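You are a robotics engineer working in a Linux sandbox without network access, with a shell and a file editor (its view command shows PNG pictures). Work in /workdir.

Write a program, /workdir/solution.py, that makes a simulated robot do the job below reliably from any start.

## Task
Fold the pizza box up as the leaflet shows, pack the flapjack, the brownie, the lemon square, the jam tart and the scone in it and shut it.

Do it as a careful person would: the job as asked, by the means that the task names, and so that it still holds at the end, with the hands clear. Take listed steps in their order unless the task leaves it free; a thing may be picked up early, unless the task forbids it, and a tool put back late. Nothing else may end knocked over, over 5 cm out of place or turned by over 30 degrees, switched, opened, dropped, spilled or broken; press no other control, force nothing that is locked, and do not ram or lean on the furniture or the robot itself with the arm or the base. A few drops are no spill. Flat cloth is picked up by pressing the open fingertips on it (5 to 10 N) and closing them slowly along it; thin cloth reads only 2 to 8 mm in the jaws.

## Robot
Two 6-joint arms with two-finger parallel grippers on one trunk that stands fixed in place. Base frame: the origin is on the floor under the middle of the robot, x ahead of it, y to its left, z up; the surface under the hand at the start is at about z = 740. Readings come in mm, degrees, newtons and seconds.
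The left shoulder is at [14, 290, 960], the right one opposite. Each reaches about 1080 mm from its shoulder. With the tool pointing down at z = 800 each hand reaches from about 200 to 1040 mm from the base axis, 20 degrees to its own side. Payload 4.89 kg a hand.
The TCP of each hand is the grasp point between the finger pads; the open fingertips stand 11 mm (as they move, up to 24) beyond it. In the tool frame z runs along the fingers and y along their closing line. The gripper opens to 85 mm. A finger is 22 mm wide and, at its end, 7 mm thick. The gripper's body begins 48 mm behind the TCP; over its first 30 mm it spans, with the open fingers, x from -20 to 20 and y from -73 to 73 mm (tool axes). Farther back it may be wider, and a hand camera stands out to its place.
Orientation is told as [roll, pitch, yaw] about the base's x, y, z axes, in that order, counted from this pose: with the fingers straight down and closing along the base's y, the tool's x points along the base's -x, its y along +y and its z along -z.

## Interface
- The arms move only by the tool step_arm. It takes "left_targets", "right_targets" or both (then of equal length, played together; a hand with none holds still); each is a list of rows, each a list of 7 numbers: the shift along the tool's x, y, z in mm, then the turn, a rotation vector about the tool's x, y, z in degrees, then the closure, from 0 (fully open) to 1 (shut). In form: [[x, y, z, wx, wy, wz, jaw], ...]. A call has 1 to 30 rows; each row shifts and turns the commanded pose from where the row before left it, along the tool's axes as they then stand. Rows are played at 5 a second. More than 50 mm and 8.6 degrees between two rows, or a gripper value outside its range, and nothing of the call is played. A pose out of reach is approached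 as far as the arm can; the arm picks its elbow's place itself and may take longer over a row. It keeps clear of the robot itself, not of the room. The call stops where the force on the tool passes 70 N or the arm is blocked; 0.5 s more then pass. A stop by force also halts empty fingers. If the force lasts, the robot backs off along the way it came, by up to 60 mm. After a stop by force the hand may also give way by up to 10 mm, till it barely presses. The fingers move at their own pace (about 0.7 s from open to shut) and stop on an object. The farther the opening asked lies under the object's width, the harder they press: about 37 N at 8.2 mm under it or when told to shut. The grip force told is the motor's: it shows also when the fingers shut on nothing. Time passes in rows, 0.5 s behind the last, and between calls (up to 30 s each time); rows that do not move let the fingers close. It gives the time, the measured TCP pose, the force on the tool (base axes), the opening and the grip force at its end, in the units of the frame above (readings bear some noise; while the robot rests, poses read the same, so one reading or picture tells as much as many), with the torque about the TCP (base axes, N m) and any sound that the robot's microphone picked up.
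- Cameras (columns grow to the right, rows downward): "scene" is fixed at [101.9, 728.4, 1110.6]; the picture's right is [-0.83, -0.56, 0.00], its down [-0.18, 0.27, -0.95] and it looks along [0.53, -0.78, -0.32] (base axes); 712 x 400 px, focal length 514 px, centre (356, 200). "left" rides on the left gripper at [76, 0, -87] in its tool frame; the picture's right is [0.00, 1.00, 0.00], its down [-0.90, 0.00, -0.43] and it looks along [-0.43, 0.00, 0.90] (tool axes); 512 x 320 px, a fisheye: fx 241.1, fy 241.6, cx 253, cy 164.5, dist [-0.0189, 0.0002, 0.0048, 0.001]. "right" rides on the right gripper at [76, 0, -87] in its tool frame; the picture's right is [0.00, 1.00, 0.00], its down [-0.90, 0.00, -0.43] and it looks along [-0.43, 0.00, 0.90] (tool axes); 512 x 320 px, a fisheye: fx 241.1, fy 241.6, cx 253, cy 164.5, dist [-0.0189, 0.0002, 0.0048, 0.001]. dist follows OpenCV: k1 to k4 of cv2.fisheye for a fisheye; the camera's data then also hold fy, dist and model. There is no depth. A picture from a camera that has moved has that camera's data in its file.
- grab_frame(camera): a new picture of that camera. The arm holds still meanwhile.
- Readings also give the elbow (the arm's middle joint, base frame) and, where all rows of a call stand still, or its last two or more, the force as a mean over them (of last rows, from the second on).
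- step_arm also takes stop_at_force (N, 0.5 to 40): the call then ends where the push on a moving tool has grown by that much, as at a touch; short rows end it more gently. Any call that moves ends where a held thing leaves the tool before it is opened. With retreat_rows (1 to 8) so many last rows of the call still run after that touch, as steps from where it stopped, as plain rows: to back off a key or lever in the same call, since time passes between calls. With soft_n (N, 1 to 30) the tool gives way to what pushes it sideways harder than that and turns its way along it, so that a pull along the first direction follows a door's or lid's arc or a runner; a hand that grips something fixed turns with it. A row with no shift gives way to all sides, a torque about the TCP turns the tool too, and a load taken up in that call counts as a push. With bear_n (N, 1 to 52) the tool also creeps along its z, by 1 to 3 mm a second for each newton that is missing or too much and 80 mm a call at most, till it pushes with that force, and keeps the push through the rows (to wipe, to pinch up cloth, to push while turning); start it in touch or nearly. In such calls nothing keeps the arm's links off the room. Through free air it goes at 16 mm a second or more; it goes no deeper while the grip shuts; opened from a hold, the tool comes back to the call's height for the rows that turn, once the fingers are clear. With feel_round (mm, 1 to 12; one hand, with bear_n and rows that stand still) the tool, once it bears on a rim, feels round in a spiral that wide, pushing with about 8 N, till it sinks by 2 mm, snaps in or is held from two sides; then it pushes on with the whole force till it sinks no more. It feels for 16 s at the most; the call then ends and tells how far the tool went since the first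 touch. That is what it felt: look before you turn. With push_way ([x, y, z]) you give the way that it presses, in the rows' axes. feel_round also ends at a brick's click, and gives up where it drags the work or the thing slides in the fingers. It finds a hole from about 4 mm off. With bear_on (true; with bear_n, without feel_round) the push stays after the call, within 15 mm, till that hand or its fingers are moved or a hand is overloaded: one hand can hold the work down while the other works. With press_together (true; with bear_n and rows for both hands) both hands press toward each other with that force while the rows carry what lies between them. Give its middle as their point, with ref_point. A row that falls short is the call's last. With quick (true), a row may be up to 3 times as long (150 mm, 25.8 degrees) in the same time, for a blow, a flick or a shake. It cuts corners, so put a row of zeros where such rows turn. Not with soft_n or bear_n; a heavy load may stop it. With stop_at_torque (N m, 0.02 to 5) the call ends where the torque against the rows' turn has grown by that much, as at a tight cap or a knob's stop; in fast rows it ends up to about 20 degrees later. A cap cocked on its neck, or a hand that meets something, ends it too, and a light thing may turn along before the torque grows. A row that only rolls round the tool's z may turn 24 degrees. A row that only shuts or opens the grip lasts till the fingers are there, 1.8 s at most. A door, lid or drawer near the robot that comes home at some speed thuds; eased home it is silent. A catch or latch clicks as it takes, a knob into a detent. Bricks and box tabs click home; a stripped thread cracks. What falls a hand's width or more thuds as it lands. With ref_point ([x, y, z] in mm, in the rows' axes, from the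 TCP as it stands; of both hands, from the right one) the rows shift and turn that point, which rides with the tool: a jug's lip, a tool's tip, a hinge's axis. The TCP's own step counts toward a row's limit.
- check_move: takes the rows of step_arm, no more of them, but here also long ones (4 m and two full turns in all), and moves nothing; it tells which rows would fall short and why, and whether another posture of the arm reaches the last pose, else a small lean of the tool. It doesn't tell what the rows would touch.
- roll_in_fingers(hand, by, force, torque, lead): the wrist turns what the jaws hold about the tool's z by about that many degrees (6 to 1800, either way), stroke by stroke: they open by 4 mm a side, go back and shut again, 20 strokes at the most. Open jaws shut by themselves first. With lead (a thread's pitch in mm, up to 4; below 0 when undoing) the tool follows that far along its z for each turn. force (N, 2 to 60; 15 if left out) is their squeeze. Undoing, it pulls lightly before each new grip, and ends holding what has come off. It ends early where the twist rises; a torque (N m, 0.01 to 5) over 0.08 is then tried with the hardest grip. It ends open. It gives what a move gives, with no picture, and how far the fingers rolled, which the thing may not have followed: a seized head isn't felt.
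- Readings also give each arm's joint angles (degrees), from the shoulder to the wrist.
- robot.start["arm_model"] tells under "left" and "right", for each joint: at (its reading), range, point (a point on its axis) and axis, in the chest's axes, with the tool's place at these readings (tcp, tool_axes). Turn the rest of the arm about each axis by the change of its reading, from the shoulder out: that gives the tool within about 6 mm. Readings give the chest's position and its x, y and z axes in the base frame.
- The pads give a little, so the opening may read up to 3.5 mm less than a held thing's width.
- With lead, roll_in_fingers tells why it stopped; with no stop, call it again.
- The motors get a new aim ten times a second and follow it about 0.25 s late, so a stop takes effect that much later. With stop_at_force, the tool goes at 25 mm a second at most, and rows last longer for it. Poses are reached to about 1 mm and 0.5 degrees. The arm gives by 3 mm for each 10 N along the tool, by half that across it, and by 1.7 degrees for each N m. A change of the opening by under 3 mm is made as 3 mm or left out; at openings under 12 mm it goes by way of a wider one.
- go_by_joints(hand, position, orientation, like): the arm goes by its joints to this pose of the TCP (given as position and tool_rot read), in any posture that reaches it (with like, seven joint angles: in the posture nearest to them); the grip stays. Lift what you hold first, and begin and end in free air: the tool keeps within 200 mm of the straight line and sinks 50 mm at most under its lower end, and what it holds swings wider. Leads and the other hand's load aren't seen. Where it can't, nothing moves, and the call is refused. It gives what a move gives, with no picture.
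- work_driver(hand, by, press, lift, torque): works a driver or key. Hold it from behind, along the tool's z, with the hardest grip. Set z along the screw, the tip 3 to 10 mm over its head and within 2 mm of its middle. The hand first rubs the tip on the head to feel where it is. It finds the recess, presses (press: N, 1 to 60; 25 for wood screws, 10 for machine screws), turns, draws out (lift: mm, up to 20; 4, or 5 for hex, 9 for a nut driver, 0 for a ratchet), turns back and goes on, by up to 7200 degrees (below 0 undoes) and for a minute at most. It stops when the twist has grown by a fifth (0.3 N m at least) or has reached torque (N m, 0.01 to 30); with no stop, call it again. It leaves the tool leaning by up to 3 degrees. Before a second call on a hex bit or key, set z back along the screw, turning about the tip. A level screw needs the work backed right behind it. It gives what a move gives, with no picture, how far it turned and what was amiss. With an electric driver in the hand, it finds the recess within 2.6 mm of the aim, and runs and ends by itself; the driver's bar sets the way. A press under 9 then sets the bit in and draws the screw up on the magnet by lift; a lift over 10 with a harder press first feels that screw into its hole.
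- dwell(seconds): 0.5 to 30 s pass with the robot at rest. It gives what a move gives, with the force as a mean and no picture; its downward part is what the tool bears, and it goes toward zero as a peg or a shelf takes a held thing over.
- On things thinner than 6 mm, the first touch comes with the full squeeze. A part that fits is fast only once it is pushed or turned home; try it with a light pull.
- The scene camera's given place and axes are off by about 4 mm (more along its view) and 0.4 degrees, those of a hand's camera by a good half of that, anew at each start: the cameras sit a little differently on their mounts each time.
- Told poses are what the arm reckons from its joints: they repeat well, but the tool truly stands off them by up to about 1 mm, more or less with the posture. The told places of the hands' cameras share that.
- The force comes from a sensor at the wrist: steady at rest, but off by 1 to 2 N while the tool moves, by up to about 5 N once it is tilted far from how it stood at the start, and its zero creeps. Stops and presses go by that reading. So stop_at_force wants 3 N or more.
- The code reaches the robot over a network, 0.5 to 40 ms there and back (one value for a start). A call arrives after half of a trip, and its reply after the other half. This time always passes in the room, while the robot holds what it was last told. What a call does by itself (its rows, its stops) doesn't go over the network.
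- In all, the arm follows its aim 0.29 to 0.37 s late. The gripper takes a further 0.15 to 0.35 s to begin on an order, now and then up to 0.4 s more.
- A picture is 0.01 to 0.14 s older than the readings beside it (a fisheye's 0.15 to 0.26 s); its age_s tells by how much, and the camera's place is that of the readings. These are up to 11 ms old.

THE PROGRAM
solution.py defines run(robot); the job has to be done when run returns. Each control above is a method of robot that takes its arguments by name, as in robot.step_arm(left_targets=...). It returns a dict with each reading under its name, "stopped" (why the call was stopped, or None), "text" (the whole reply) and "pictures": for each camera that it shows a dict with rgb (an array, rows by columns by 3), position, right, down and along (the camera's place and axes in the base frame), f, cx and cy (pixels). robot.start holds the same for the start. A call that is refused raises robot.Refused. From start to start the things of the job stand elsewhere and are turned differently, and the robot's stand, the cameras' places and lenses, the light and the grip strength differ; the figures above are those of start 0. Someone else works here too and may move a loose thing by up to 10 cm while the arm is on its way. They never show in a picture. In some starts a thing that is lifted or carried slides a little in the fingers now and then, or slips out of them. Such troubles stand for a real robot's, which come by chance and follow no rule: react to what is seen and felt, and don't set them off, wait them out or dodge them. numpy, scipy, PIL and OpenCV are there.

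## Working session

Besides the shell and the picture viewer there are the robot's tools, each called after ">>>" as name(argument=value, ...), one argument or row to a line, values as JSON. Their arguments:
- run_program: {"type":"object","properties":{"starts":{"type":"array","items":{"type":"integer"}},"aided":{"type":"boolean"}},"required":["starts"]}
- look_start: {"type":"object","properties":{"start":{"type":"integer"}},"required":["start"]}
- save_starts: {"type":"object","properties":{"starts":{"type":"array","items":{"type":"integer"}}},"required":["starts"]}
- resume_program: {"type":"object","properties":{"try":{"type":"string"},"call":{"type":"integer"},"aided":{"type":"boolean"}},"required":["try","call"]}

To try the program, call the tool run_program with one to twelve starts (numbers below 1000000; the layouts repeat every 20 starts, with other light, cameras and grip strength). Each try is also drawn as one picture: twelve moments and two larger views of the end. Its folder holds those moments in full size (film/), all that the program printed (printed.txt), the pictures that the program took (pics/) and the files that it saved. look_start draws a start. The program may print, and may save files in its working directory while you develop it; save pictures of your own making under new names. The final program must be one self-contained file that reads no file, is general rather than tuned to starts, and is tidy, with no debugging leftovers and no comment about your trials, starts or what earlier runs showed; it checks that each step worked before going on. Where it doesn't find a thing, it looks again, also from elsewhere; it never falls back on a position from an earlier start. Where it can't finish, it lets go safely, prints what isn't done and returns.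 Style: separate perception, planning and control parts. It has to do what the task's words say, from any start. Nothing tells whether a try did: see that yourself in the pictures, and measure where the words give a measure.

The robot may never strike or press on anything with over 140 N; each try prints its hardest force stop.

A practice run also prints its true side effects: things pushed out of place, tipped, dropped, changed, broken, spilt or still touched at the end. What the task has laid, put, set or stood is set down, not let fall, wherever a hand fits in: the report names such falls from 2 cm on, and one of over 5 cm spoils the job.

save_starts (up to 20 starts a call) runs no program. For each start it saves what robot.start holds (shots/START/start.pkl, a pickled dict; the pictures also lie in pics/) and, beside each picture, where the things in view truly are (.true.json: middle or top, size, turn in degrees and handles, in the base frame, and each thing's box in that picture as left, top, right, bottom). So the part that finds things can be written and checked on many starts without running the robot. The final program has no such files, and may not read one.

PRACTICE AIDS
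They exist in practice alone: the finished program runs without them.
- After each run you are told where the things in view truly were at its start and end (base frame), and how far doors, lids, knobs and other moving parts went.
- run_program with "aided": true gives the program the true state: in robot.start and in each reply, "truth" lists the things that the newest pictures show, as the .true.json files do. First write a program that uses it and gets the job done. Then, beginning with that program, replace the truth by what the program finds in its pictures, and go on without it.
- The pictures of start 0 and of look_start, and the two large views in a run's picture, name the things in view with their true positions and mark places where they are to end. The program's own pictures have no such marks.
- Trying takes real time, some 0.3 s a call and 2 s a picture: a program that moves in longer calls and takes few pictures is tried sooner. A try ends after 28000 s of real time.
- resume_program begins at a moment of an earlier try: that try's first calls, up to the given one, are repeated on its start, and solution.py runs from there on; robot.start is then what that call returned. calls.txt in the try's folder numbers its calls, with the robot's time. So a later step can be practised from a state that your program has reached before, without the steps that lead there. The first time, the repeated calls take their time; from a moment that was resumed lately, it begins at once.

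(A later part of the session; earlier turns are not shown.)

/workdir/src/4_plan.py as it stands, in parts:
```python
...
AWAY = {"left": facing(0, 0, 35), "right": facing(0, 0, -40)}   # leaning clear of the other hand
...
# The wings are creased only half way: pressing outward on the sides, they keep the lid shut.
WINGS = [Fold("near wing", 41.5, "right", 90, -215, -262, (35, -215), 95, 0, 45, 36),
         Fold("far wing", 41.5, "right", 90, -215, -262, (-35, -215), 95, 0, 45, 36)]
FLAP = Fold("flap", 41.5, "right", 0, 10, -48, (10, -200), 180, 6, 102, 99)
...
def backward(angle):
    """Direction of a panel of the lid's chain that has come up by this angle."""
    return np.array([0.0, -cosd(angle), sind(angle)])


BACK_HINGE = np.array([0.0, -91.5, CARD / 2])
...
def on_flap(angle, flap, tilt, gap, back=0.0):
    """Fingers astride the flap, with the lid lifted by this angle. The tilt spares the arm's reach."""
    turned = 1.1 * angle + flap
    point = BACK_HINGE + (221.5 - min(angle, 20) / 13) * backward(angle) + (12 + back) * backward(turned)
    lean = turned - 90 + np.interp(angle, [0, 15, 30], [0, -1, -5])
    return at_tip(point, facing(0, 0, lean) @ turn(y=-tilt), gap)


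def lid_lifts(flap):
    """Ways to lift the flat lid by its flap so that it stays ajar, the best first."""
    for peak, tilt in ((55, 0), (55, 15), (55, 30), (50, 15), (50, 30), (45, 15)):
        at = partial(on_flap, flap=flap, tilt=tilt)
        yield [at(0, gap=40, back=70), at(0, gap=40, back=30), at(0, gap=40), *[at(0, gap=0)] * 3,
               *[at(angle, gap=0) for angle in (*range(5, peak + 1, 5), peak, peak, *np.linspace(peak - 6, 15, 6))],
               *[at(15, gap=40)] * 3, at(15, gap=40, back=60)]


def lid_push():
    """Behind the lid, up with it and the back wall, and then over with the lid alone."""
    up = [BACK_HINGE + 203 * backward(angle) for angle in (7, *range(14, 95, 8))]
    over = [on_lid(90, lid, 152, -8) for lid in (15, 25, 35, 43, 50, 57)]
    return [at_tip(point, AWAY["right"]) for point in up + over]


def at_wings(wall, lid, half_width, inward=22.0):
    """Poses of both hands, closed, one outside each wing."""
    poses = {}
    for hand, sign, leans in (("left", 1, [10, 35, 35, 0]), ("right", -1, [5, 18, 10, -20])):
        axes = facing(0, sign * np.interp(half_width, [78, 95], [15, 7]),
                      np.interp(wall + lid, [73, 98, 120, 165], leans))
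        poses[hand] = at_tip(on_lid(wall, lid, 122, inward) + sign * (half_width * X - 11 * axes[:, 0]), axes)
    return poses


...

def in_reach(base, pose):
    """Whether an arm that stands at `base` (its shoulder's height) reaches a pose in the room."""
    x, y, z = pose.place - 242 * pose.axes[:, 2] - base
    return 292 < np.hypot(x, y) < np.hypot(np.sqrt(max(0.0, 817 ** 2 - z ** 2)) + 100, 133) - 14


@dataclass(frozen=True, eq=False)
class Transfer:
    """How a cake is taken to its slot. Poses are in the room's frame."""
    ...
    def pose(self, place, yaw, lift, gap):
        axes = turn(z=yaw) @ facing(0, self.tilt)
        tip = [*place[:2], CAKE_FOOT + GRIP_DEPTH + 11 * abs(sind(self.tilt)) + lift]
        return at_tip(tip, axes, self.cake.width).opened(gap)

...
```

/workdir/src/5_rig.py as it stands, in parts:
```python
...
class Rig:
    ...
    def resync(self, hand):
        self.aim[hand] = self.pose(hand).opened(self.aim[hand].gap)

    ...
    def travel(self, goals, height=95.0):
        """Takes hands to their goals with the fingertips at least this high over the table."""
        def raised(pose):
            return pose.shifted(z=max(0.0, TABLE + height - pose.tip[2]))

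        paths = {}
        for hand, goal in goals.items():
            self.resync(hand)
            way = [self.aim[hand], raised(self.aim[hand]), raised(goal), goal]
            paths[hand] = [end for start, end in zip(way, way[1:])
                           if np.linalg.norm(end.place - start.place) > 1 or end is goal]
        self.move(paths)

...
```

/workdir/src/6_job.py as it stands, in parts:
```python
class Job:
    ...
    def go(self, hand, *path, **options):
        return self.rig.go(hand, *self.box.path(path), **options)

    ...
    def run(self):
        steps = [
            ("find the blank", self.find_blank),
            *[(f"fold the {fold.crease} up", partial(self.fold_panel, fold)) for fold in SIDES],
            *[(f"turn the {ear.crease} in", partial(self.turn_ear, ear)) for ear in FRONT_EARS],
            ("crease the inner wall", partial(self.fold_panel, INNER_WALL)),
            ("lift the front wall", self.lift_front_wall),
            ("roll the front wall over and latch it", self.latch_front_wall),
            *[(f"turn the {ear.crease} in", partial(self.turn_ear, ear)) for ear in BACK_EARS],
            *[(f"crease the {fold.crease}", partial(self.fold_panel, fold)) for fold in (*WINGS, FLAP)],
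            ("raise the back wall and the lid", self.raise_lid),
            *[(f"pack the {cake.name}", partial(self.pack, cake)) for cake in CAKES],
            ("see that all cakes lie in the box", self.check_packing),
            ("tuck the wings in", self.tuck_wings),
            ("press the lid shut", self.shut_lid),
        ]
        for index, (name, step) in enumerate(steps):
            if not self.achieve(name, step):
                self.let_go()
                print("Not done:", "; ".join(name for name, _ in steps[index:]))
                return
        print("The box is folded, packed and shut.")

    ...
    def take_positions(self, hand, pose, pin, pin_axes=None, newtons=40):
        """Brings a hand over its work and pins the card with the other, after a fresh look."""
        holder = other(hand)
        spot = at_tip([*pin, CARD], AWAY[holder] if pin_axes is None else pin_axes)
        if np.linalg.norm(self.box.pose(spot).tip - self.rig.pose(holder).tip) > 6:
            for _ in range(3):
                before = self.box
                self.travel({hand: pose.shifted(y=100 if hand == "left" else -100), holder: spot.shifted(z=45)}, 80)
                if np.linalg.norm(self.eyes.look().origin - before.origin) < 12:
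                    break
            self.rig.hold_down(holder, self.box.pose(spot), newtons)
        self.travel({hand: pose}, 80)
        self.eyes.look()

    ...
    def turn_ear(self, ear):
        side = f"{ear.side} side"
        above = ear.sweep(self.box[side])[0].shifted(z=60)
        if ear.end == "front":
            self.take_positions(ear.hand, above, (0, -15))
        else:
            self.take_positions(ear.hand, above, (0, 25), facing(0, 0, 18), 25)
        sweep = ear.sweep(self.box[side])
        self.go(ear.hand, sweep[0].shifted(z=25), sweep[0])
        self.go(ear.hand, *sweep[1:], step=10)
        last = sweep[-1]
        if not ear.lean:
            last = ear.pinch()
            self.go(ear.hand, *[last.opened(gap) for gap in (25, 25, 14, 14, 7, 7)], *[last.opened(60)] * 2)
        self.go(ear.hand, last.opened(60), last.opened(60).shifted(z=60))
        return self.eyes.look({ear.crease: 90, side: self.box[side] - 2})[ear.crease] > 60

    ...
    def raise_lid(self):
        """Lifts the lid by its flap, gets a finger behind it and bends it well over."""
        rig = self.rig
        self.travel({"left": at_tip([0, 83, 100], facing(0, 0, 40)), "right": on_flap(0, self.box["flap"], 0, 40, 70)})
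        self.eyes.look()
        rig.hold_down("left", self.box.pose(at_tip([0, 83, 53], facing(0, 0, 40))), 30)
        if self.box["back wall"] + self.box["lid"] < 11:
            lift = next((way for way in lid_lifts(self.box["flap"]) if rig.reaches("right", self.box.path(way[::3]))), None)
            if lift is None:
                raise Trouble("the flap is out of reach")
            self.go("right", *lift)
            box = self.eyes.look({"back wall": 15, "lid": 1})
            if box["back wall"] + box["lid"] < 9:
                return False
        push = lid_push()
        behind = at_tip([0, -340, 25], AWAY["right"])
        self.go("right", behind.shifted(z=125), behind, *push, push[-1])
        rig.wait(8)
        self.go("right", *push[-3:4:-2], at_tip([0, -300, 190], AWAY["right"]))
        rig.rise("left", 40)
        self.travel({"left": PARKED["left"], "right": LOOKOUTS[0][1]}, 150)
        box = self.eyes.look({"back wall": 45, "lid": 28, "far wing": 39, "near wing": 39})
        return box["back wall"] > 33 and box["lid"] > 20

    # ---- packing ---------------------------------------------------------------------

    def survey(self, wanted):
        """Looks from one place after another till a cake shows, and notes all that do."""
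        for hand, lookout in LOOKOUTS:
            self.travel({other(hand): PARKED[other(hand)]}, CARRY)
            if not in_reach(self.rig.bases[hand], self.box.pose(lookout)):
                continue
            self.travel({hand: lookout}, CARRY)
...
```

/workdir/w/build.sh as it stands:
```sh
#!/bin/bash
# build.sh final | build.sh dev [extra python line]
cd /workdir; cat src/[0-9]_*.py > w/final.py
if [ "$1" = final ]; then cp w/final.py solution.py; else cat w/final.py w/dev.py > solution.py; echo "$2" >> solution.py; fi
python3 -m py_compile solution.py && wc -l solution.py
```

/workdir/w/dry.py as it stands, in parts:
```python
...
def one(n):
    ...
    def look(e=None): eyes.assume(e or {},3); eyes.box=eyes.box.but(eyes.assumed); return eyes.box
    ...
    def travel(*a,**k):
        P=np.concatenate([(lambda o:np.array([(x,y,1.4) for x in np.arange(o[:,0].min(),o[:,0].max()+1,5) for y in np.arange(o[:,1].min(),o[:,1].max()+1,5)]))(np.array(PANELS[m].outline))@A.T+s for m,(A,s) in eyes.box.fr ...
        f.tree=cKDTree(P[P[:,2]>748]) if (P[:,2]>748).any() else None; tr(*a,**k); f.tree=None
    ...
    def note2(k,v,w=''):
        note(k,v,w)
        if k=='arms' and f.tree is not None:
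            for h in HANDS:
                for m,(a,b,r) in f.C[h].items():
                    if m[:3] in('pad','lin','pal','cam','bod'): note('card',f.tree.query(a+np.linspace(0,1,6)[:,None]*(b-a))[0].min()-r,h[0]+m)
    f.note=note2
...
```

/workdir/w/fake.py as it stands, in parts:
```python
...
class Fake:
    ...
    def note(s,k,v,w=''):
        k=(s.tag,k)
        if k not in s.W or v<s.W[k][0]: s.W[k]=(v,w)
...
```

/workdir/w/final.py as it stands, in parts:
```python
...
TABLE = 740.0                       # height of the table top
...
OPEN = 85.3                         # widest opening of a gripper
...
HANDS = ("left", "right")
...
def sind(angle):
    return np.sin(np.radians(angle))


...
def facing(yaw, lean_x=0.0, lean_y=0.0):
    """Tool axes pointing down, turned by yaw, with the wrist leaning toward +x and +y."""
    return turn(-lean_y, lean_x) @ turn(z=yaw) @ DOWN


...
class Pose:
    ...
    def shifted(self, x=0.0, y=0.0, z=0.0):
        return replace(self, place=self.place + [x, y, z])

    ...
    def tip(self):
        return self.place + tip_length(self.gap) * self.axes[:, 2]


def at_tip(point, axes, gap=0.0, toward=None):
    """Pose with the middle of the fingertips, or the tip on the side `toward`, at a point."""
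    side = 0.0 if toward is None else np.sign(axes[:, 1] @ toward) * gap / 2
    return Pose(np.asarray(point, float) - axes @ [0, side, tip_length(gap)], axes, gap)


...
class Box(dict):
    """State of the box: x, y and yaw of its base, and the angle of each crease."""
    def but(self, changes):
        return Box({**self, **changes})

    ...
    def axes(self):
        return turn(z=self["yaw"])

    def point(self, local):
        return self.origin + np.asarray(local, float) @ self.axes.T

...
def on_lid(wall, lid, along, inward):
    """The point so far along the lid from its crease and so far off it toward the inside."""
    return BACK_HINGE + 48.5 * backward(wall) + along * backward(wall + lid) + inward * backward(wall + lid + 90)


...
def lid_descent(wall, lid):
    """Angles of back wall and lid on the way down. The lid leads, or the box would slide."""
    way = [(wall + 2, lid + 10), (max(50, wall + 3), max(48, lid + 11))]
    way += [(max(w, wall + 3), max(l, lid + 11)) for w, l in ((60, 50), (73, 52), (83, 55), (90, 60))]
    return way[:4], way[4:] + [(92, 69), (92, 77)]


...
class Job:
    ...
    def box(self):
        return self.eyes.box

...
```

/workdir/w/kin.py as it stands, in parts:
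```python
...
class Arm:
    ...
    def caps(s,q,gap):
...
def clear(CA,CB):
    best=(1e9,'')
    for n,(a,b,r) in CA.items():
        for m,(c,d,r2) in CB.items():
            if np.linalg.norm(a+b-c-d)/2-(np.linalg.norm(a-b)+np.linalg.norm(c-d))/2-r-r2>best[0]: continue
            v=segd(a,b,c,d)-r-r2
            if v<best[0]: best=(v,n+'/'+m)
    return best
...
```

```bash
cd /workdir; python3 - <<'EOF'
p='src/4_plan.py'; s=open(p).read()
old=s[s.index('def in_reach('):s.index('@dataclass(frozen=True, eq=False)\nclass Transfer')]
new='''def stretch(base, pose):
    """From an arm's base out to its wrist at a pose in the room, and how long that may be."""
    x, y, z = pose.place - 242 * pose.axes[:, 2] - base
    return np.array([x, y]), np.hypot(np.sqrt(max(0.0, 817 ** 2 - z ** 2)) + 100, 133) - 14


def in_reach(base, pose):
    out, limit = stretch(base, pose)
    return 292 < np.linalg.norm(out) < limit


def drawn_in(base, pose):
    """The pose, brought as much nearer to the arm's base as its reach asks."""
    out, limit = stretch(base, pose)
    return pose.shifted(*out * min(0.0, limit / np.linalg.norm(out) - 1))


'''
s=s.replace(old,new); open(p,'w').write(s)
p='src/5_rig.py'; s=open(p).read()
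old=s[s.index('        def raised(pose):'):s.index('            paths[hand] = [end for start')]
new='''        def raised(hand, pose):
            lift = TABLE + height - pose.tip[2]
            return drawn_in(self.bases[hand], pose.shifted(z=lift)) if lift > 1 else pose

        paths = {}
        for hand, goal in goals.items():
            self.resync(hand)
            way = [self.aim[hand], raised(hand, self.aim[hand]), raised(hand, goal), goal]
'''
s=s.replace(old,new); open(p,'w').write(s)
s=open('w/dry.py').read()
s=s.replace("        note(k,v,w)\n","        note(k,v,w+(' %s L%s R%s'%('T' if f.tree is not None else '',*[(f.cmd[h][0]-f.box).round().astype(int) for h in HANDS]) if k=='arms' else ''))\n")
s=s.replace("note('card',f.tree.query(a+np.linspace(0,1,6)[:,None]*(b-a))[0].min()-r,h[0]+m)","note('card',f.tree.query(a+np.linspace(0,1,6)[:,None]*(b-a))[0].min()-r,h[0]+m+str((f.cmd[h][0]-f.box).round()))")
open('w/dry.py','w').write(s)
EOF
cd w; ./build.sh dev; OMP_NUM_THREADS=1 python3 dry.py 2>&1 | cut -c1-260 | grep -v '^[0-9]* 4[0-9][0-9] r.* r[0-9]* $'; cat kin.py
```

```text
1522 solution.py
fold the far side up | arms 29 link-1/link1  L[75  3 37] R[-26 -29  14] s1
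fold the near side up | arms 20 link-1/link-1  L[27 31 15] R[-69   1  37] s9
turn the near front ear in | radius -5 left s9
crease the inner wall | arms 23 palm/link1  L[ 2 73 21] R[  4 -28  14] s1
lift the front wall | arms 38 palm/palm  L[ 1 93 86] R[  4 -28  14] s0
roll the front wall over and latch it | arms 27 body/cam  L[-20  88  36] R[54 75 81] s9
turn the far back ear in | card -6 llink1[ 2. 34. 18.] s0
turn the near back ear in | card -6 llink1[ 2. 34. 18.] s0
crease the near wing | arms 12 palm/palm  L[  42 -199   15] R[ -56 -214   32] s1
crease the far wing | arms 6 link-1/palm T L[  42 -199   99] R[ -24 -239   91] s4
crease the flap | arms 15 link-1/palm T L[  16 -184   99] R[  68 -246   91] s9
raise the back wall and the lid | arms 17 link-1/palm T L[  16 -184  114] R[   8 -289  116] s8
pack the flapjack | leaflet 2 palm s12
pack the lemon square | arms 32 sh/cam  L[ 21 292 240] R[-44  30 109] s9
pack the jam tart | arms 34 sh/cam T L[ 21 292 240] R[-44  30 145] s9
tuck the wings in | arms 7 upper/w2  L[ 97  -3 151] R[-91 -15 154] s9 | card -7 rpad1[-70. -46. 156.] s9
press the lid shut | card 5 lpad1[  2.  46. 118.] s1
"""offline arm model: FK/IK + capsules (dev only)"""
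import numpy as np, pickle
from scipy.spatial.transform import Rotation as Rot
def rodr(a,t):
    K=np.array([[0,-a[2],a[1]],[a[2],0,-a[0]],[-a[1],a[0],0]]); return np.eye(3)+np.sin(t)*K+(1-np.cos(t))*K@K
class Arm:
    def __init__(s,m,chest):
        idx=[0,1,3,4,5,6]
        s.q0=np.array(m['at'])[idx]; s.rng=np.array(m['range'])[idx]
        s.P=np.array(m['point'])[idx]+chest; s.A=np.array(m['axis'])[idx]; s.A/=np.linalg.norm(s.A,axis=1)[:,None]
        s.t=np.array(m['tcp'])+chest; s.R=Rot.from_matrix(np.array(m['tool_axes']).T).as_matrix(); s.q=s.q0.copy()
    def fk(s,q):
        R=np.eye(3); t=np.zeros(3); P=[];A=[]
        for i in range(6):
            p=R@s.P[i]+t; a=R@s.A[i]; P.append(p);A.append(a)
            M=rodr(a,np.radians(q[i]-s.q0[i])); R=M@R; t=M@(t-p)+p
        return R@s.t+t,R@s.R,np.array(P),np.array(A)
    def ik(s,p,R,q=None):
        q=(s.q if q is None else q).copy()
        for it in range(40):
            t,Rc,P,A=s.fk(q)
            e=np.r_[p-t,200*Rot.from_matrix(R@Rc.T).as_rotvec()]
            if np.linalg.norm(e)<.2: break
            J=np.vstack([np.cross(A,t-P).T,200*A.T])
            d=np.degrees(J.T@np.linalg.solve(J@J.T+25*np.eye(6),e)); d*=min(1,12/np.abs(d).max())
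            q=np.clip(q+d,s.rng[:,0],s.rng[:,1])
        return q,np.linalg.norm(e)
    def caps(s,q,gap):
        t,R,P,A=s.fk(q); x,y,z=R.T
        u=lambda v:v/np.linalg.norm(v)
        lat=u(P[1]-P[0]); a=u(P[4]-P[3]); W=t-242*z; b=u(W-P[4])
        L=24.3-(57.15-np.sqrt(57.15**2-(gap/2-6.7)**2))
        C={'base':(P[0]-[0,0,170],P[0]+[0,0,20],65),'sh':(P[1]-100*lat,P[1]+20*lat,60),'upper':(P[1],P[2]+131*lat,50),'elbow':(P[2]+20*lat,P[2]+140*lat,55),'fore':(P[2],P[3],38),
           'w1':(P[3]-20*a,P[3]+120*a,40),'w2':(P[4]-10*b,P[4]+110*b,40),'w3':(W-20*z,W+60*z,40),'body':(W+60*z,t-95*z,39),'cam':(t+76*x-100*z,t+40*x-110*z,26)}
        k=50+23*gap/85
        C['palm']=(t-62*z-(k-18)*y,t-62*z+(k-18)*y,21)
        for sg in (-1,1):
            C['link%d'%sg]=(t-55*z+sg*(k-18)*y,t+(L-50)*z+sg*(gap/2+10)*y,19)
            C['pad%d'%sg]=(t+(L-50)*z+sg*(gap/2+5)*y,t+(L-10)*z+sg*(gap/2+4)*y,10)
        return C,W
def segd(a,b,c,d):
    u=b-a;v=d-c;w=a-c;A=u@u;B=u@v;C=v@v;D=u@w;E=v@w;den=A*C-B*B
    s=np.clip((B*E-C*D)/den,0,1) if den>1e-6 else 0.
    t=np.clip((B*s+E)/C,0,1); s=np.clip((B*t-D)/A,0,1)
    return np.linalg.norm(w+s*u-t*v)
def clear(CA,CB):
    best=(1e9,'')
    for n,(a,b,r) in CA.items():
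        for m,(c,d,r2) in CB.items():
            if np.linalg.norm(a+b-c-d)/2-(np.linalg.norm(a-b)+np.linalg.norm(c-d))/2-r-r2>best[0]: continue
            v=segd(a,b,c,d)-r-r2
            if v<best[0]: best=(v,n+'/'+m)
    return best
def leaflet(C,box,foot=188,lean=20):
    best=(1e9,''); up=np.array([np.sin(np.radians(lean)),0,np.cos(np.radians(lean))]); o=np.array([box[0]+foot,box[1],740.])
    for n,(a,b,r) in C.items():
        Q=a+np.linspace(0,1,6)[:,None]*(b-a)-o
        S=np.clip(Q@up,0,285)[:,None]*up+np.clip(Q[:,1],-370,140)[:,None]*np.array([0,1,0])
        v=np.linalg.norm(Q-S,axis=1).min()-r
        if v<best[0]: best=(v,n)
    return best
```

```bash
cd /workdir; ls w | tr '\n' ' '; cat w/e15.py | head -60
```

```text
a.py b.py build.sh c1.py c2.py cam.py ctl.py d1.py dev.py dry.py e1.py e10.py e11.py e12.py e13.py e14.py e15.py e16.py e2.py e3.py e4.py e5.py e6.py e7.py e8.py e9.py fake.py final.py fold.py kin.py leaf.png lib0.py lib1.py m.py mk.sh p1.py p2.py p3.py q1.py q2.py sc0.png sc1.png t.png top.png v3.py def stage(t): print('==',t)
def run(robot):
    rig=Rig(robot)
    try: work(rig)
    except Trouble as e: print('TROUBLE',e); rig.log('end')
def work(rig):
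    rig.aim['left'].gap=0; rig.aim['right'].gap=0
    box=Frame(455,203,740,2); stage('close')
    def P(side,wall,lid,x,n=22,s=122):
        R=facing(0,np.interp(x,[78,95],[15,7])*side,np.interp(wall+lid,[73,98,120,165],[5,18,10,-20] if side<0 else [10,35,35,0]))
        return box.pose(Pose(np.array([side*x,*on_lid(wall,lid,s,n)])-R@[side*11,0,tip_length(0)],R,0))
    def both(path,z=0,**k): rig.move_both({'left':[P(1,*p).shifted(z=z) for p in path],'right':[P(-1,*p).shifted(z=z) for p in path]},**k)
    w,l=45,28
    rig.move('right',box.pose(at_tip([-140,-260,230],facing(0,-7,0),0)))
    both([(w,l,135,8)],60); both([(w,l,128,8)]); rig.log('beside')
    for x in (102,90,77): both([(w,l,x,np.interp(x,[82,108],[22,8]))]*2,step=12); rig.log('squeeze')
    last=(w,l)
    for p in [(w+2,l+10),(50,48),(60,50),(73,52),(83,55),(90,60),(92,69),(92,77)]:
        both([(*((np.array(last)+p)/2),77),(*p,77)],step=12); last=p; rig.log('to %d %d %s %s'%(*p,rig.force('left'),rig.now['left_wrist_torque']),'right')
        box.o[1]=rig.truebox().o[1]
    rig.shot('scene'); rig.shot('right'); rig.shot('left'); rig.log('seen')
    both([(*last,84),(*last,100),(*last,100)]); rig.log('free'); both([(*last,100)]*15); rig.log('wait')
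    rig.shot('scene'); rig.shot('right'); rig.shot('left'); rig.log('seen')
```

```bash
cd /workdir/w; cat > b.py <<'EOF'
from dry import *
def solve(f,h,qs):
    A=f.arm[h]; j=A.q0.copy(); p0,R0_=f.cmd[h]; q=qs[0]; w=Rot.from_matrix(R0_.T@q.axes).as_rotvec(); out=[]
    for t in np.linspace(0,1,8)[1:]: j,e=A.ik(p0+(q.place-p0)*t,R0_@Rot.from_rotvec(w*t).as_matrix(),j)
    for q in qs: j,e=A.ik(q.place,q.axes,j); out.append((j,e,A.caps(j,q.gap)[0]))
    return out
def aw(wall,lid,hw,inward,LL,RL,lx,ly):
    poses={}
    for hand,sign,leans,m in (("left",1,LL,lx),("right",-1,RL,ly)):
        axes=facing(0,sign*np.interp(hw,[78,95],[m,7]),np.interp(wall+lid,[73,98,120,165],leans))
        poses[hand]=at_tip(on_lid(wall,lid,122,inward)+sign*(hw*X-11*axes[:,0]),axes)
    return poses
a,b=lid_descent(45,28); S=[(45,28,130,8),(45,28,90,16),(45,28,77,22)]+[(*s,77,22) for s in a+b]
print([s[0]+s[1] for s in S])
for LL,RL,lx,ly in (([10,35,35,0],[5,18,10,-20],15,15),([10,35,35,20],[5,10,-5,-25],15,15),([20,40,45,30],[0,5,-12,-30],15,15),([20,40,45,30],[0,0,-15,-30],15,12)):
  print(LL,RL,lx,ly)
  for n in (9,1,3,4,11,14,19):
    f=Fake(n); box=Box({'x':f.box[0],'y':f.box[1]+3,'yaw':0}); P=[aw(*s,LL,RL,lx,ly) for s in S]
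    L=solve(f,'left',[box.pose(p['left']) for p in P]); R=solve(f,'right',[box.pose(p['right']) for p in P])
    print('  ',n,[int(clear(l[2],r[2])[0]) for l,r in zip(L,R)],min((clear(l[2],r[2]) for l,r in zip(L,R)))[1],'ik%.0f'%max(x[1] for x in L+R),'elb',int(min(x[0][2] for x in R)))
EOF
OMP_NUM_THREADS=1 python3 b.py
```

```text
[73, 73, 73, 85, 98, 110, 125, 138, 150, 161, 169]
[10, 35, 35, 0] [5, 18, 10, -20] 15 15
   9 [68, 98, 83, 53, 19, 9, 4, 14, 24, 38, 45] upper/w2 ik0 elb 70
   1 [60, 95, 81, 53, 15, 7, 5, 18, 34, 55, 62] upper/w2 ik0 elb 53
   3 [81, 97, 99, 75, 41, 33, 31, 43, 57, 71, 79] upper/w2 ik0 elb 67
   4 [158, 102, 101, 101, 91, 83, 81, 95, 106, 107, 106] upper/w3 ik0 elb 99
   11 [105, 100, 101, 94, 65, 57, 54, 63, 76, 95, 103] upper/w3 ik0 elb 78
   14 [131, 102, 101, 101, 83, 76, 74, 86, 102, 106, 106] upper/w3 ik0 elb 88
   19 [75, 95, 98, 70, 35, 29, 30, 45, 64, 87, 94] upper/w2 ik0 elb 49
[10, 35, 35, 20] [5, 10, -5, -25] 15 15
   9 [68, 98, 83, 58, 28, 23, 10, 9, 17, 31, 43] sh/cam ik0 elb 80
   1 [60, 95, 81, 61, 30, 29, 29, 31, 36, 46, 52] upper/w3 ik0 elb 66
   3 [81, 97, 99, 80, 54, 50, 50, 52, 59, 72, 78] upper/w3 ik0 elb 77
   4 [158, 102, 101, 103, 106, 112, 115, 103, 102, 112, 120] cam/body ik0 elb 107
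   11 [105, 100, 101, 102, 74, 75, 78, 79, 81, 92, 100] upper/w3 ik0 elb 87
   14 [131, 102, 101, 103, 100, 104, 111, 107, 107, 117, 123] upper/w3 ik0 elb 96
   19 [75, 95, 98, 79, 51, 53, 56, 61, 69, 81, 87] upper/w2 ik0 elb 62
[20, 40, 45, 30] [0, 5, -12, -30] 15 15
   9 [83, 104, 93, 63, 28, 17, 0, -2, 6, 22, 36] sh/cam ik0 elb 85
   1 [67, 103, 84, 60, 34, 27, 29, 32, 39, 51, 54] upper/w3 ik0 elb 71
   3 [95, 106, 105, 84, 54, 54, 55, 52, 57, 69, 79] sh/cam ik0 elb 82
   4 [174, 106, 105, 109, 113, 120, 117, 103, 101, 110, 119] sh/cam ik0 elb 111
   11 [126, 106, 105, 109, 80, 86, 79, 72, 74, 85, 94] sh/cam ik0 elb 91
   14 [157, 106, 105, 109, 111, 120, 113, 103, 103, 112, 121] sh/cam ik0 elb 100
   19 [82, 106, 102, 81, 58, 54, 58, 63, 72, 85, 93] upper/w3 ik0 elb 67
[20, 40, 45, 30] [0, 0, -15, -30] 15 12
   9 [83, 105, 99, 74, 43, 26, 7, 2, 8, 23, 35] sh/cam ik0 elb 88
   1 [67, 105, 96, 76, 51, 47, 47, 48, 53, 63, 64] upper/w3 ik0 elb 75
   3 [95, 105, 99, 101, 76, 76, 61, 57, 61, 71, 81] sh/cam ik0 elb 85
   4 [174, 105, 99, 105, 112, 118, 124, 110, 105, 113, 121] cam/body ik0 elb 113
   11 [126, 105, 99, 105, 105, 105, 86, 77, 78, 88, 96] sh/cam ik0 elb 94
   14 [157, 105, 99, 105, 112, 118, 121, 109, 107, 115, 123] cam/body ik0 elb 102
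   19 [82, 105, 99, 96, 75, 73, 76, 79, 86, 97, 103] upper/w3 ik0 elb 71
```

```bash
cd /workdir; python3 - <<'EOF'
p='src/4_plan.py'; s=open(p).read()
s=s.replace('(35, -215), 95','(38, -200), 95').replace('(-35, -215), 95','(-38, -200), 95').replace('lean=20)','lean=22)')
s=s.replace('''def at_wings(''','''def box_shift(box):
    """How far to push the box from the left arm's base, so that both hands fit beside it."""
    return min(100.0, box["y"] - 200) if box["y"] > 265 else 0.0


def at_front(y, z):
    """Open fingers side by side before the front wall."""
    return at_tip([0, y + 11, z], facing(-90, 0, 8), OPEN)


def at_wings(''')
open(p,'w').write(s)
p='src/6_job.py'; s=open(p).read()
s=s.replace('''                self.travel({hand: pose.shifted(y=100 if hand == "left" else -100), holder: spot.shifted(z=45)}, 80)
''','''                self.travel({hand: pose.shifted(y=100 if hand == "left" else -100)}, 80)
                self.travel({holder: spot.shifted(z=45)}, 80)
''')
s=s.replace('(0, 25), facing(0, 0, 18), 25)','(0, 12), facing(0, 0, 15), 25)')
s=s.replace('''        self.travel({"left": at_tip([0, 83, 100], facing(0, 0, 40)), "right": on_flap(0, self.box["flap"], 0, 40, 70)})
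''','''        self.travel({"right": on_flap(0, self.box["flap"], 0, 40, 70).shifted(y=-70)})
        self.travel({"left": at_tip([0, 83, 100], facing(0, 0, 40))})
''')
s=s.replace('''            *[(f"pack the {cake.name}"''','''            ("push the box to where both hands can work on it", self.push_box),
            *[(f"pack the {cake.name}"''')
s=s.replace('''    # ---- packing ------''','''    def push_box(self):
        shift = box_shift(self.box)
        if shift:
            self.travel({"left": at_front(112, 70)})
            self.eyes.look()
            self.go("left", at_front(104, 18))
            self.go("left", at_front(93 - shift, 18), step=10)
            self.go("left", at_front(110 - shift, 18), at_front(130 - shift, 130))
            self.eyes.box = self.box.but(dict(zip("xy", self.box.point([0, -shift, 0]))))
            self.eyes.look()
        return not box_shift(self.box)

    # ---- packing ------''')
open(p,'w').write(s)
EOF
cd w; ./build.sh dev; OMP_NUM_THREADS=1 python3 dry.py 2>&1 | cut -c1-260 | grep -v '^[0-9]* 4[0-9][0-9] r.* r[0-9]* $'; ls ../shots/12/pics
```

```text
1547 solution.py
fold the far side up | arms 29 link-1/link1  L[75  3 37] R[-26 -29  14] s1
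fold the near side up | arms 20 link-1/link-1  L[27 31 15] R[-69   1  37] s9
turn the far front ear in | arms 23 link-1/palm T L[27 31 99] R[-57 -17 103] s0
crease the inner wall | arms 23 palm/link1  L[ 2 73 21] R[  4 -28  14] s1
lift the front wall | arms 38 palm/palm  L[ 1 93 86] R[  4 -28  14] s0
roll the front wall over and latch it | arms 27 body/cam  L[-20  88  36] R[54 75 81] s9
turn the far back ear in | arms 41 palm/link1  L[ 3 20 19] R[ 89 -64  50] s1
turn the near back ear in | arms 27 w2/w2  L[ 3 20 19] R[-81 -66  50] s1
crease the near wing | arms 22 palm/palm  L[  44 -184   15] R[ -56 -214   32] s1
crease the far wing | arms 22 palm/palm  L[ -32 -185   15] R[  69 -212   32] s0
crease the flap | arms 18 palm/palm  L[  16 -184   15] R[ -41 -240   17] s1
raise the back wall and the lid | arms 22 upper/w2  L[  1 100  64] R[  -6 -185  192] s1
pack the flapjack | leaflet 2 palm s12
tuck the wings in | card -7 rpad1[ -68. -146.  156.] s9
press the lid shut | card 5 lpad1[  4. -54. 118.] s9
000_left.json
000_left.png
000_left.true.json
000_right.json
000_right.png
000_right.true.json
000_scene.json
000_scene.png
000_scene.true.json
```

View /workdir/shots/12/pics/000_scene.png

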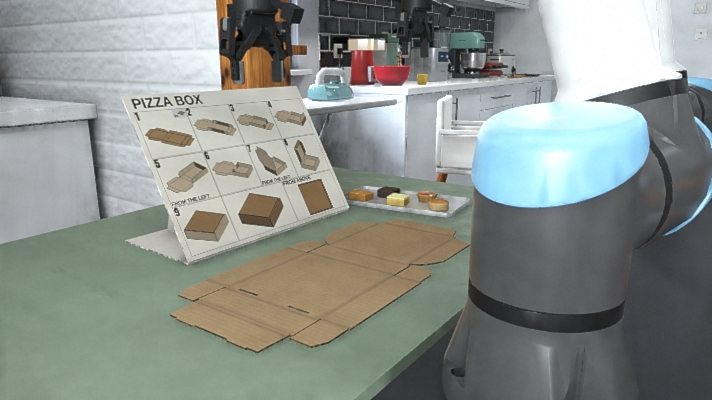

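```bash
cd /workdir; python3 - <<'EOF'
p='src/4_plan.py'; s=open(p).read()
s=s.replace("(*range(5, peak + 1, 5), peak, peak, *np.linspace(peak - 6, 15, 6))","(*range(5, peak, 5), *[peak] * 18, *np.linspace(peak - 6, 15, 6))")
s=s.replace('''def lid_push():
    """Behind the lid, up with it and the back wall, and then over with the lid alone."""
    up = [BACK_HINGE + 203 * backward(angle) for angle in (7, *range(14, 95, 8))]
''','''def lid_push(ajar):
    """Behind the lid, up with it and the back wall, and then over with the lid alone."""
    first = np.clip(ajar - 10, 1.3, 7)
    up = [BACK_HINGE + [0, -250, 203 * sind(first)]]
    up += [BACK_HINGE + 203 * backward(angle) for angle in (first, *range(14, 95, 8))]
''')
open(p,'w').write(s)
p='src/6_job.py'; s=open(p).read()
s=s.replace('(0, 12), facing(0, 0, 15), 25)','(0, 15), facing(0, 0, 19), 25)')
s=s.replace('''        push = lid_push()
        behind = at_tip([0, -340, 25], AWAY["right"])
        self.go("right", behind.shifted(z=125), behind, *push, push[-1])
''','''        push = lid_push(self.box["back wall"] + self.box["lid"])
        self.go("right", push[0].shifted(z=130), *push, push[-1])
''')
s=s.replace("*push[-3:4:-2]","*push[-3:5:-2]")
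open(p,'w').write(s)
EOF
cd w; ./build.sh dev; OMP_NUM_THREADS=1 python3 dry.py 1 9 18 14 2>&1 | cut -c1-200 | grep -v '^[0-9]* 4[0-9][0-9] r.* r[0-9]* $' | grep -i 'back\|fail\|not'
```

```text
1548 solution.py
turn the far back ear in | card -1 llink1[ 3. 25. 18.] s14
turn the near back ear in | arms 41 w2/w2  L[ 3 25 18] R[-81 -66  50] s1 | card -1 llink1[ 3. 25. 18.] s14
raise the back wall and the lid | arms 22 upper/w2  L[  1 100  64] R[  -6 -185  192] s1
```

>>> run_program(
  starts=[114,101],
  aided=true,
)

```text
start 114: the program ran to its end; ended at 186 s after 144 calls; force stops 0; side effects: none; picture: runs/059_start114/film.png
truly, at the start (base frame, mm): pizza box middle [445.0, 200.0, 741.0], turned -180.0 degrees; flapjack middle [381.0, -394.0, 753.0], turned 111.0 degrees; pizza box inside top [445.0, 198.0, 743.0], turned -180.0 degrees; brownie middle [395.0, -324.0, 754.0], turned 117.0 degrees; lemon square middle [463.0, -345.0, 754.0], turned 123.0 degrees; jam tart middle [478.0, -276.0, 753.0], turned 129.0 degrees; scone middle [546.0, -296.0, 754.0], turned 135.0 degrees; box leaflet middle [730.0, 49.0, 873.0], turned -89.0 degrees; pizza box left back ear middle [555.0, 85.0, 741.0], turned to 0.0 degrees (shut 90.0, open 0.0); pizza box left lid wing middle [546.0, -30.0, 741.0], turned to 0.0 degrees (shut 90.0, open 0.0); pizza box back wall middle [445.0, 84.0, 741.0], turned to -0.0 degrees (shut 90.0, open 0.0); pizza box left side middle [556.0, 200.0, 741.0], turned to 0.0 degrees (shut 90.0, open 0.0); pizza box lid middle [445.0, -26.0, 741.0], turned to 0.0 degrees (shut 90.0, open 0.0); cake tray middle [450.0, -322.0, 746.0], turned -59.0 degrees; pizza box lid flap middle [445.0, -132.0, 741.0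], turned to 0.0 degrees (shut 90.0, open 0.0); pizza box right back ear middle [335.0, 85.0, 741.0], turned to 0.0 degrees (shut 90.0, open 0.0)
truly, at the end (base frame, mm): pizza box middle [453.0, 199.0, 742.0], turned -179.0 degrees; flapjack middle [381.0, -394.0, 753.0], turned 111.0 degrees; pizza box inside top [453.0, 197.0, 743.0], turned -179.0 degrees; brownie middle [395.0, -324.0, 754.0], turned 117.0 degrees; lemon square middle [463.0, -345.0, 754.0], turned 123.0 degrees; jam tart middle [478.0, -276.0, 753.0], turned 129.0 degrees; scone middle [546.0, -296.0, 754.0], turned 135.0 degrees; pizza box right front ear middle [364.0, 316.0, 765.0], turned to 0.1 degrees (shut 90.0, open 0.0); pizza box right side middle [365.0, 198.0, 766.0], turned to 86.6 degrees (shut 90.0, open 0.0); pizza box left side middle [543.0, 200.0, 765.0], turned to 80.8 degrees (shut 90.0, open 0.0); pizza box back wall middle [454.0, 83.0, 742.0], turned to 0.2 degrees (shut 90.0, open 0.0); pizza box left front ear middle [513.0, 289.0, 770.0], turned to 88.4 degrees (shut 90.0, open 0.0); pizza box right back ear middle [360.0, 84.0, 765.0], turned to -11.9 degrees (shut 90.0, open 0.0); pizza box left back ear middle [549.0, 85.0, 764.0], turned to -10.5 degrees (shut 90.0, open 0.0); pizza box front wall middle [452.0, 315.0, 742.0], turned to 0.2 degrees (shut 90.0, open 0.0); pizza box wall top middle [451.0, 342.0, 742.0], turned to -0.4 degrees (shut 90.0, open 0.0)
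truly, parts that move: pizza box left back ear turns from 90 (shut) to 0 (open) degrees: 0 at the start, -24.1 to 0 on the way, -10.5 at the end; pizza box left lid wing turns from 90 (shut) to 0 (open) degrees: 0 at the start, 0 to 0 on the way, 0 at the end; pizza box back wall turns from 90 (shut) to 0 (open) degrees: -0 at the start, -0 to 0.2 on the way, 0.2 at the end; pizza box left side turns from 90 (shut) to 0 (open) degrees: 0 at the start, 0 to 144.7 on the way, 80.8 at the end; pizza box lid turns from 90 (shut) to 0 (open) degrees: 0 at the start, -0.3 to 0 on the way, -0.2 at the end; pizza box lid flap turns from 90 (shut) to 0 (open) degrees: 0 at the start, 0 to 0 on the way, 0 at the end; pizza box right back ear turns from 90 (shut) to 0 (open) degrees: 0 at the start, -25.3 to 0 on the way, -11.9 at the end; pizza box front wall turns from 90 (shut) to 0 (open) degrees: -0 at the start, -0 to 0.2 on the way, 0.2 at the end
== find the blank [0, 0s]
== fold the far side up [19, 15s]
  L 25  
  L 32 e[0.6 2.7 0.1] 
  L 39 e[0.2 3.1 0.3] FS 12/12 
  L 46 e[0.8 2.  0.3] FS 85/86 FBE -0/-10 
== fold the near side up [46, 66s]
  L 52  FFE -0/-10 FBE -1/-10 
  L 59 e[0.4 2.2 0.4] FFE -0/-10 FBE -1/-10 
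  L 66 e[-1.3  5.  -0.2] FFE -1/-10 FBE 0/-10 NS 11/8 
  L 73 e[-0.6  2.7 -0.1] FFE -0/-10 FBE -1/-10 NS 85/86 NFE -1/-11 NBE -0/-11 
== turn the far front ear in [73, 114s]
  L 79 e[-0.6  2.  -0.4] FBE -0/-10 NFE -2/-11 NBE -0/-11 
  L 86  FFE -1/-10 FBE -0/-10 NFE -0/-11 NBE -0/-11 
  L 94 e[ 0.1  2.9 -0.1] FS 79/81 FFE 88/88 FBE -0/-10 NFE -1/-11 NBE -0/-11 
== turn the near front ear in [94, 143s]
  L 99 e[-1.5  3.  -0.3] FBE -0/-10 NFE 2/-11 NBE -0/-11 
  L 106 e[-0.5  2.3 -0.3] FBE -0/-10 NS 86/87 NFE -0/0 NBE -0/-12 
Could not turn the near front ear in at this go.
  L 111 e[-0.7  2.9 -0.3] FBE -0/-10 NBE -0/-12 
  L 118 e[-0.1  2.1 -0.6] FBE -0/-10 NS 86/87 NFE -0/0 NBE -0/-12 
Could not turn the near front ear in at this go.
  L 123 e[-0.4  2.5 -0.6] FBE -0/-10 NBE -0/-12 
  L 130 e[ 0.   2.3 -0.8] FBE -0/-10 NS 86/87 NFE -0/0 NBE -0/-12 
Could not turn the near front ear in at this go.
  L 135 e[-0.5  2.6 -0.8] FBE -0/-10 NBE -0/-12 
  L 142 e[-0.3  2.3 -0.9] FBE -0/-10 NS 86/87 NFE -0/0 NBE -0/-12 
Could not turn the near front ear in at this go.
Not done: turn the near front ear in; crease the inner wall; lift the front wall; roll the front wall over and latch it; turn the far back ear in; turn the near back ear in; crease the near wing; crease the far wing; crease the flap; raise the back wall and the lid; push the box to where both hands can work on it; pack the flapjack; pack the brownie; pack the lemon square; pack the jam tart; pack the scone; see that all cakes lie in the box; tuck the wings in; press the lid shut
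END 144 186s X=453 Y=199 Y=1 FW=0 WT=-0 IW=0 BW=0 L=-0 F=0 FS=81 FFE=88 FBE=-10 FWg=0 NS=87 NFE=0 NBE=-12 NWg=0
  cakes [ -82. -592.   13.] [ -67. -522.   14.] [   1. -544.   14.] [  17. -475.   13.] [  84. -497.   14.]

start 101: the program ran to its end; ended at 186 s after 144 calls; force stops 0; side effects: none; picture: runs/059_start101/film.png
truly, at the start (base frame, mm): pizza box middle [445.0, 350.0, 741.0], turned 180.0 degrees; flapjack middle [421.0, -116.0, 753.0], turned 45.0 degrees; pizza box inside top [445.0, 348.0, 743.0], turned 180.0 degrees; brownie middle [491.0, -101.0, 754.0], turned 51.0 degrees; lemon square middle [500.0, -171.0, 754.0], turned 57.0 degrees; jam tart middle [569.0, -156.0, 753.0], turned 63.0 degrees; scone middle [579.0, -226.0, 754.0], turned 69.0 degrees; cake tray middle [515.0, -150.0, 746.0], turned -125.0 degrees; box leaflet middle [733.0, 233.0, 873.0], turned -92.0 degrees; pizza box lid flap middle [445.0, 17.0, 741.0], turned to 0.0 degrees (shut 90.0, open 0.0); pizza box left back ear middle [555.0, 234.0, 741.0], turned to 0.0 degrees (shut 90.0, open 0.0); pizza box left side middle [556.0, 350.0, 741.0], turned to 0.0 degrees (shut 90.0, open 0.0); pizza box back wall middle [445.0, 234.0, 741.0], turned to -0.0 degrees (shut 90.0, open 0.0); pizza box left lid wing middle [546.0, 120.0, 741.0], turned to 0.0 degrees (shut 90.0, open 0.0); pizza box left front ear middle [556.0, 467.0, 741.0], turned to -0.0 degrees (shut 90.0, open 0.0); pizza box lid middle [445.0, 123.0, 741.0], turned to 0.0 degrees (shut 90.0, open 0.0)
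truly, at the end (base frame, mm): pizza box middle [452.0, 350.0, 742.0], turned -179.0 degrees; flapjack middle [421.0, -116.0, 753.0], turned 45.0 degrees; pizza box inside top [452.0, 349.0, 743.0], turned -179.0 degrees; brownie middle [491.0, -101.0, 754.0], turned 51.0 degrees; lemon square middle [500.0, -171.0, 754.0], turned 57.0 degrees; jam tart middle [569.0, -156.0, 753.0], turned 63.0 degrees; scone middle [579.0, -226.0, 754.0], turned 69.0 degrees; pizza box right front ear middle [362.0, 467.0, 765.0], turned to -1.6 degrees (shut 90.0, open 0.0); pizza box right side middle [364.0, 349.0, 766.0], turned to 87.5 degrees (shut 90.0, open 0.0); pizza box left side middle [542.0, 352.0, 765.0], turned to 80.4 degrees (shut 90.0, open 0.0); pizza box back wall middle [453.0, 235.0, 742.0], turned to 0.2 degrees (shut 90.0, open 0.0); pizza box right back ear middle [359.0, 235.0, 765.0], turned to -13.7 degrees (shut 90.0, open 0.0); pizza box left front ear middle [512.0, 440.0, 770.0], turned to 88.4 degrees (shut 90.0, open 0.0); pizza box left back ear middle [548.0, 237.0, 764.0], turned to -9.5 degrees (shut 90.0, open 0.0); pizza box front wall middle [450.0, 466.0, 742.0], turned to 0.5 degrees (shut 90.0, open 0.0); pizza box wall top middle [450.0, 494.0, 742.0], turned to 0.3 degrees (shut 90.0, open 0.0)
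truly, parts that move: pizza box lid flap turns from 90 (shut) to 0 (open) degrees: 0 at the start, 0 to 0 on the way, 0 at the end; pizza box left back ear turns from 90 (shut) to 0 (open) degrees: 0 at the start, -22.5 to 0 on the way, -9.5 at the end; pizza box left side turns from 90 (shut) to 0 (open) degrees: 0 at the start, 0 to 144.2 on the way, 80.4 at the end; pizza box back wall turns from 90 (shut) to 0 (open) degrees: -0 at the start, -0 to 0.4 on the way, 0.2 at the end; pizza box left lid wing turns from 90 (shut) to 0 (open) degrees: 0 at the start, 0 to 0 on the way, 0 at the end; pizza box left front ear turns from 90 (shut) to 0 (open) degrees: -0 at the start, -22.6 to 147.6 on the way, 88.4 at the end; pizza box lid turns from 90 (shut) to 0 (open) degrees: 0 at the start, 0 to 0 on the way, -0 at the end; pizza box front wall turns from 90 (shut) to 0 (open) degrees: -0 at the start, -0 to 0.6 on the way, 0.5 at the end
== find the blank [0, 0s]
== fold the far side up [19, 14s]
  L 25 e[ 1.  -1.9 -0. ] 
  L 32  
  L 39  FS 15/12 
  L 46 e[ 1.  -1.6  0.3] FS 84/86 FFE -1/-10 FBE -0/-10 
== fold the near side up [46, 65s]
  L 52  FFE -0/-10 FBE -1/-10 
  L 59  FFE 0/-10 
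  L 66 e[-0.2 -1.7 -0. ] FFE 0/-10 FBE -0/-10 NS 9/10 
  L 73  FFE 0/-10 FBE -2/-10 NS 87/88 NFE -0/-13 NBE -1/-13 
== turn the far front ear in [73, 115s]
  L 79  FFE -1/-10 FBE -0/-10 NFE -3/-13 NBE -1/-13 
  L 86  FFE -0/-10 FBE 0/-10 NFE -2/-13 NBE -1/-13 
  L 94 e[ 0.9 -2.   0.3] FS 78/80 FFE 86/88 FBE -0/-10 NFE -2/-13 NBE -1/-13 
== turn the near front ear in [94, 143s]
  L 99  FBE 0/-10 NFE -2/-13 NBE -1/-13 
  L 106  FBE 0/-10 NS 87/88 NFE -2/-2 NBE -1/-14 
Could not turn the near front ear in at this go.
  L 111  FBE 0/-10 NBE -1/-14 
  L 118  FBE 0/-10 NS 87/88 NFE -1/-2 NBE -1/-14 
Could not turn the near front ear in at this go.
  L 123  FBE 0/-10 NBE -1/-14 
  L 130  FBE 0/-10 NS 86/88 NFE -1/-2 NBE -1/-14 
Could not turn the near front ear in at this go.
  L 135  FBE 0/-10 NBE -1/-14 
  L 142  FBE 0/-10 NS 87/88 NFE -1/-2 NBE -1/-14 
Could not turn the near front ear in at this go.
Not done: turn the near front ear in; crease the inner wall; lift the front wall; roll the front wall over and latch it; turn the far back ear in; turn the near back ear in; crease the near wing; crease the far wing; crease the flap; raise the back wall and the lid; push the box to where both hands can work on it; pack the flapjack; pack the brownie; pack the lemon square; pack the jam tart; pack the scone; see that all cakes lie in the box; tuck the wings in; press the lid shut
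END 144 186s X=452 Y=350 Y=1 FW=0 WT=0 IW=0 BW=0 L=-0 F=0 FS=80 FFE=88 FBE=-10 FWg=0 NS=88 NFE=-2 NBE=-14 NWg=0
  cakes [ -39. -465.   13.] [  31. -452.   14.] [  39. -522.   14.] [ 108. -508.   13.] [ 117. -578.   14.]
```

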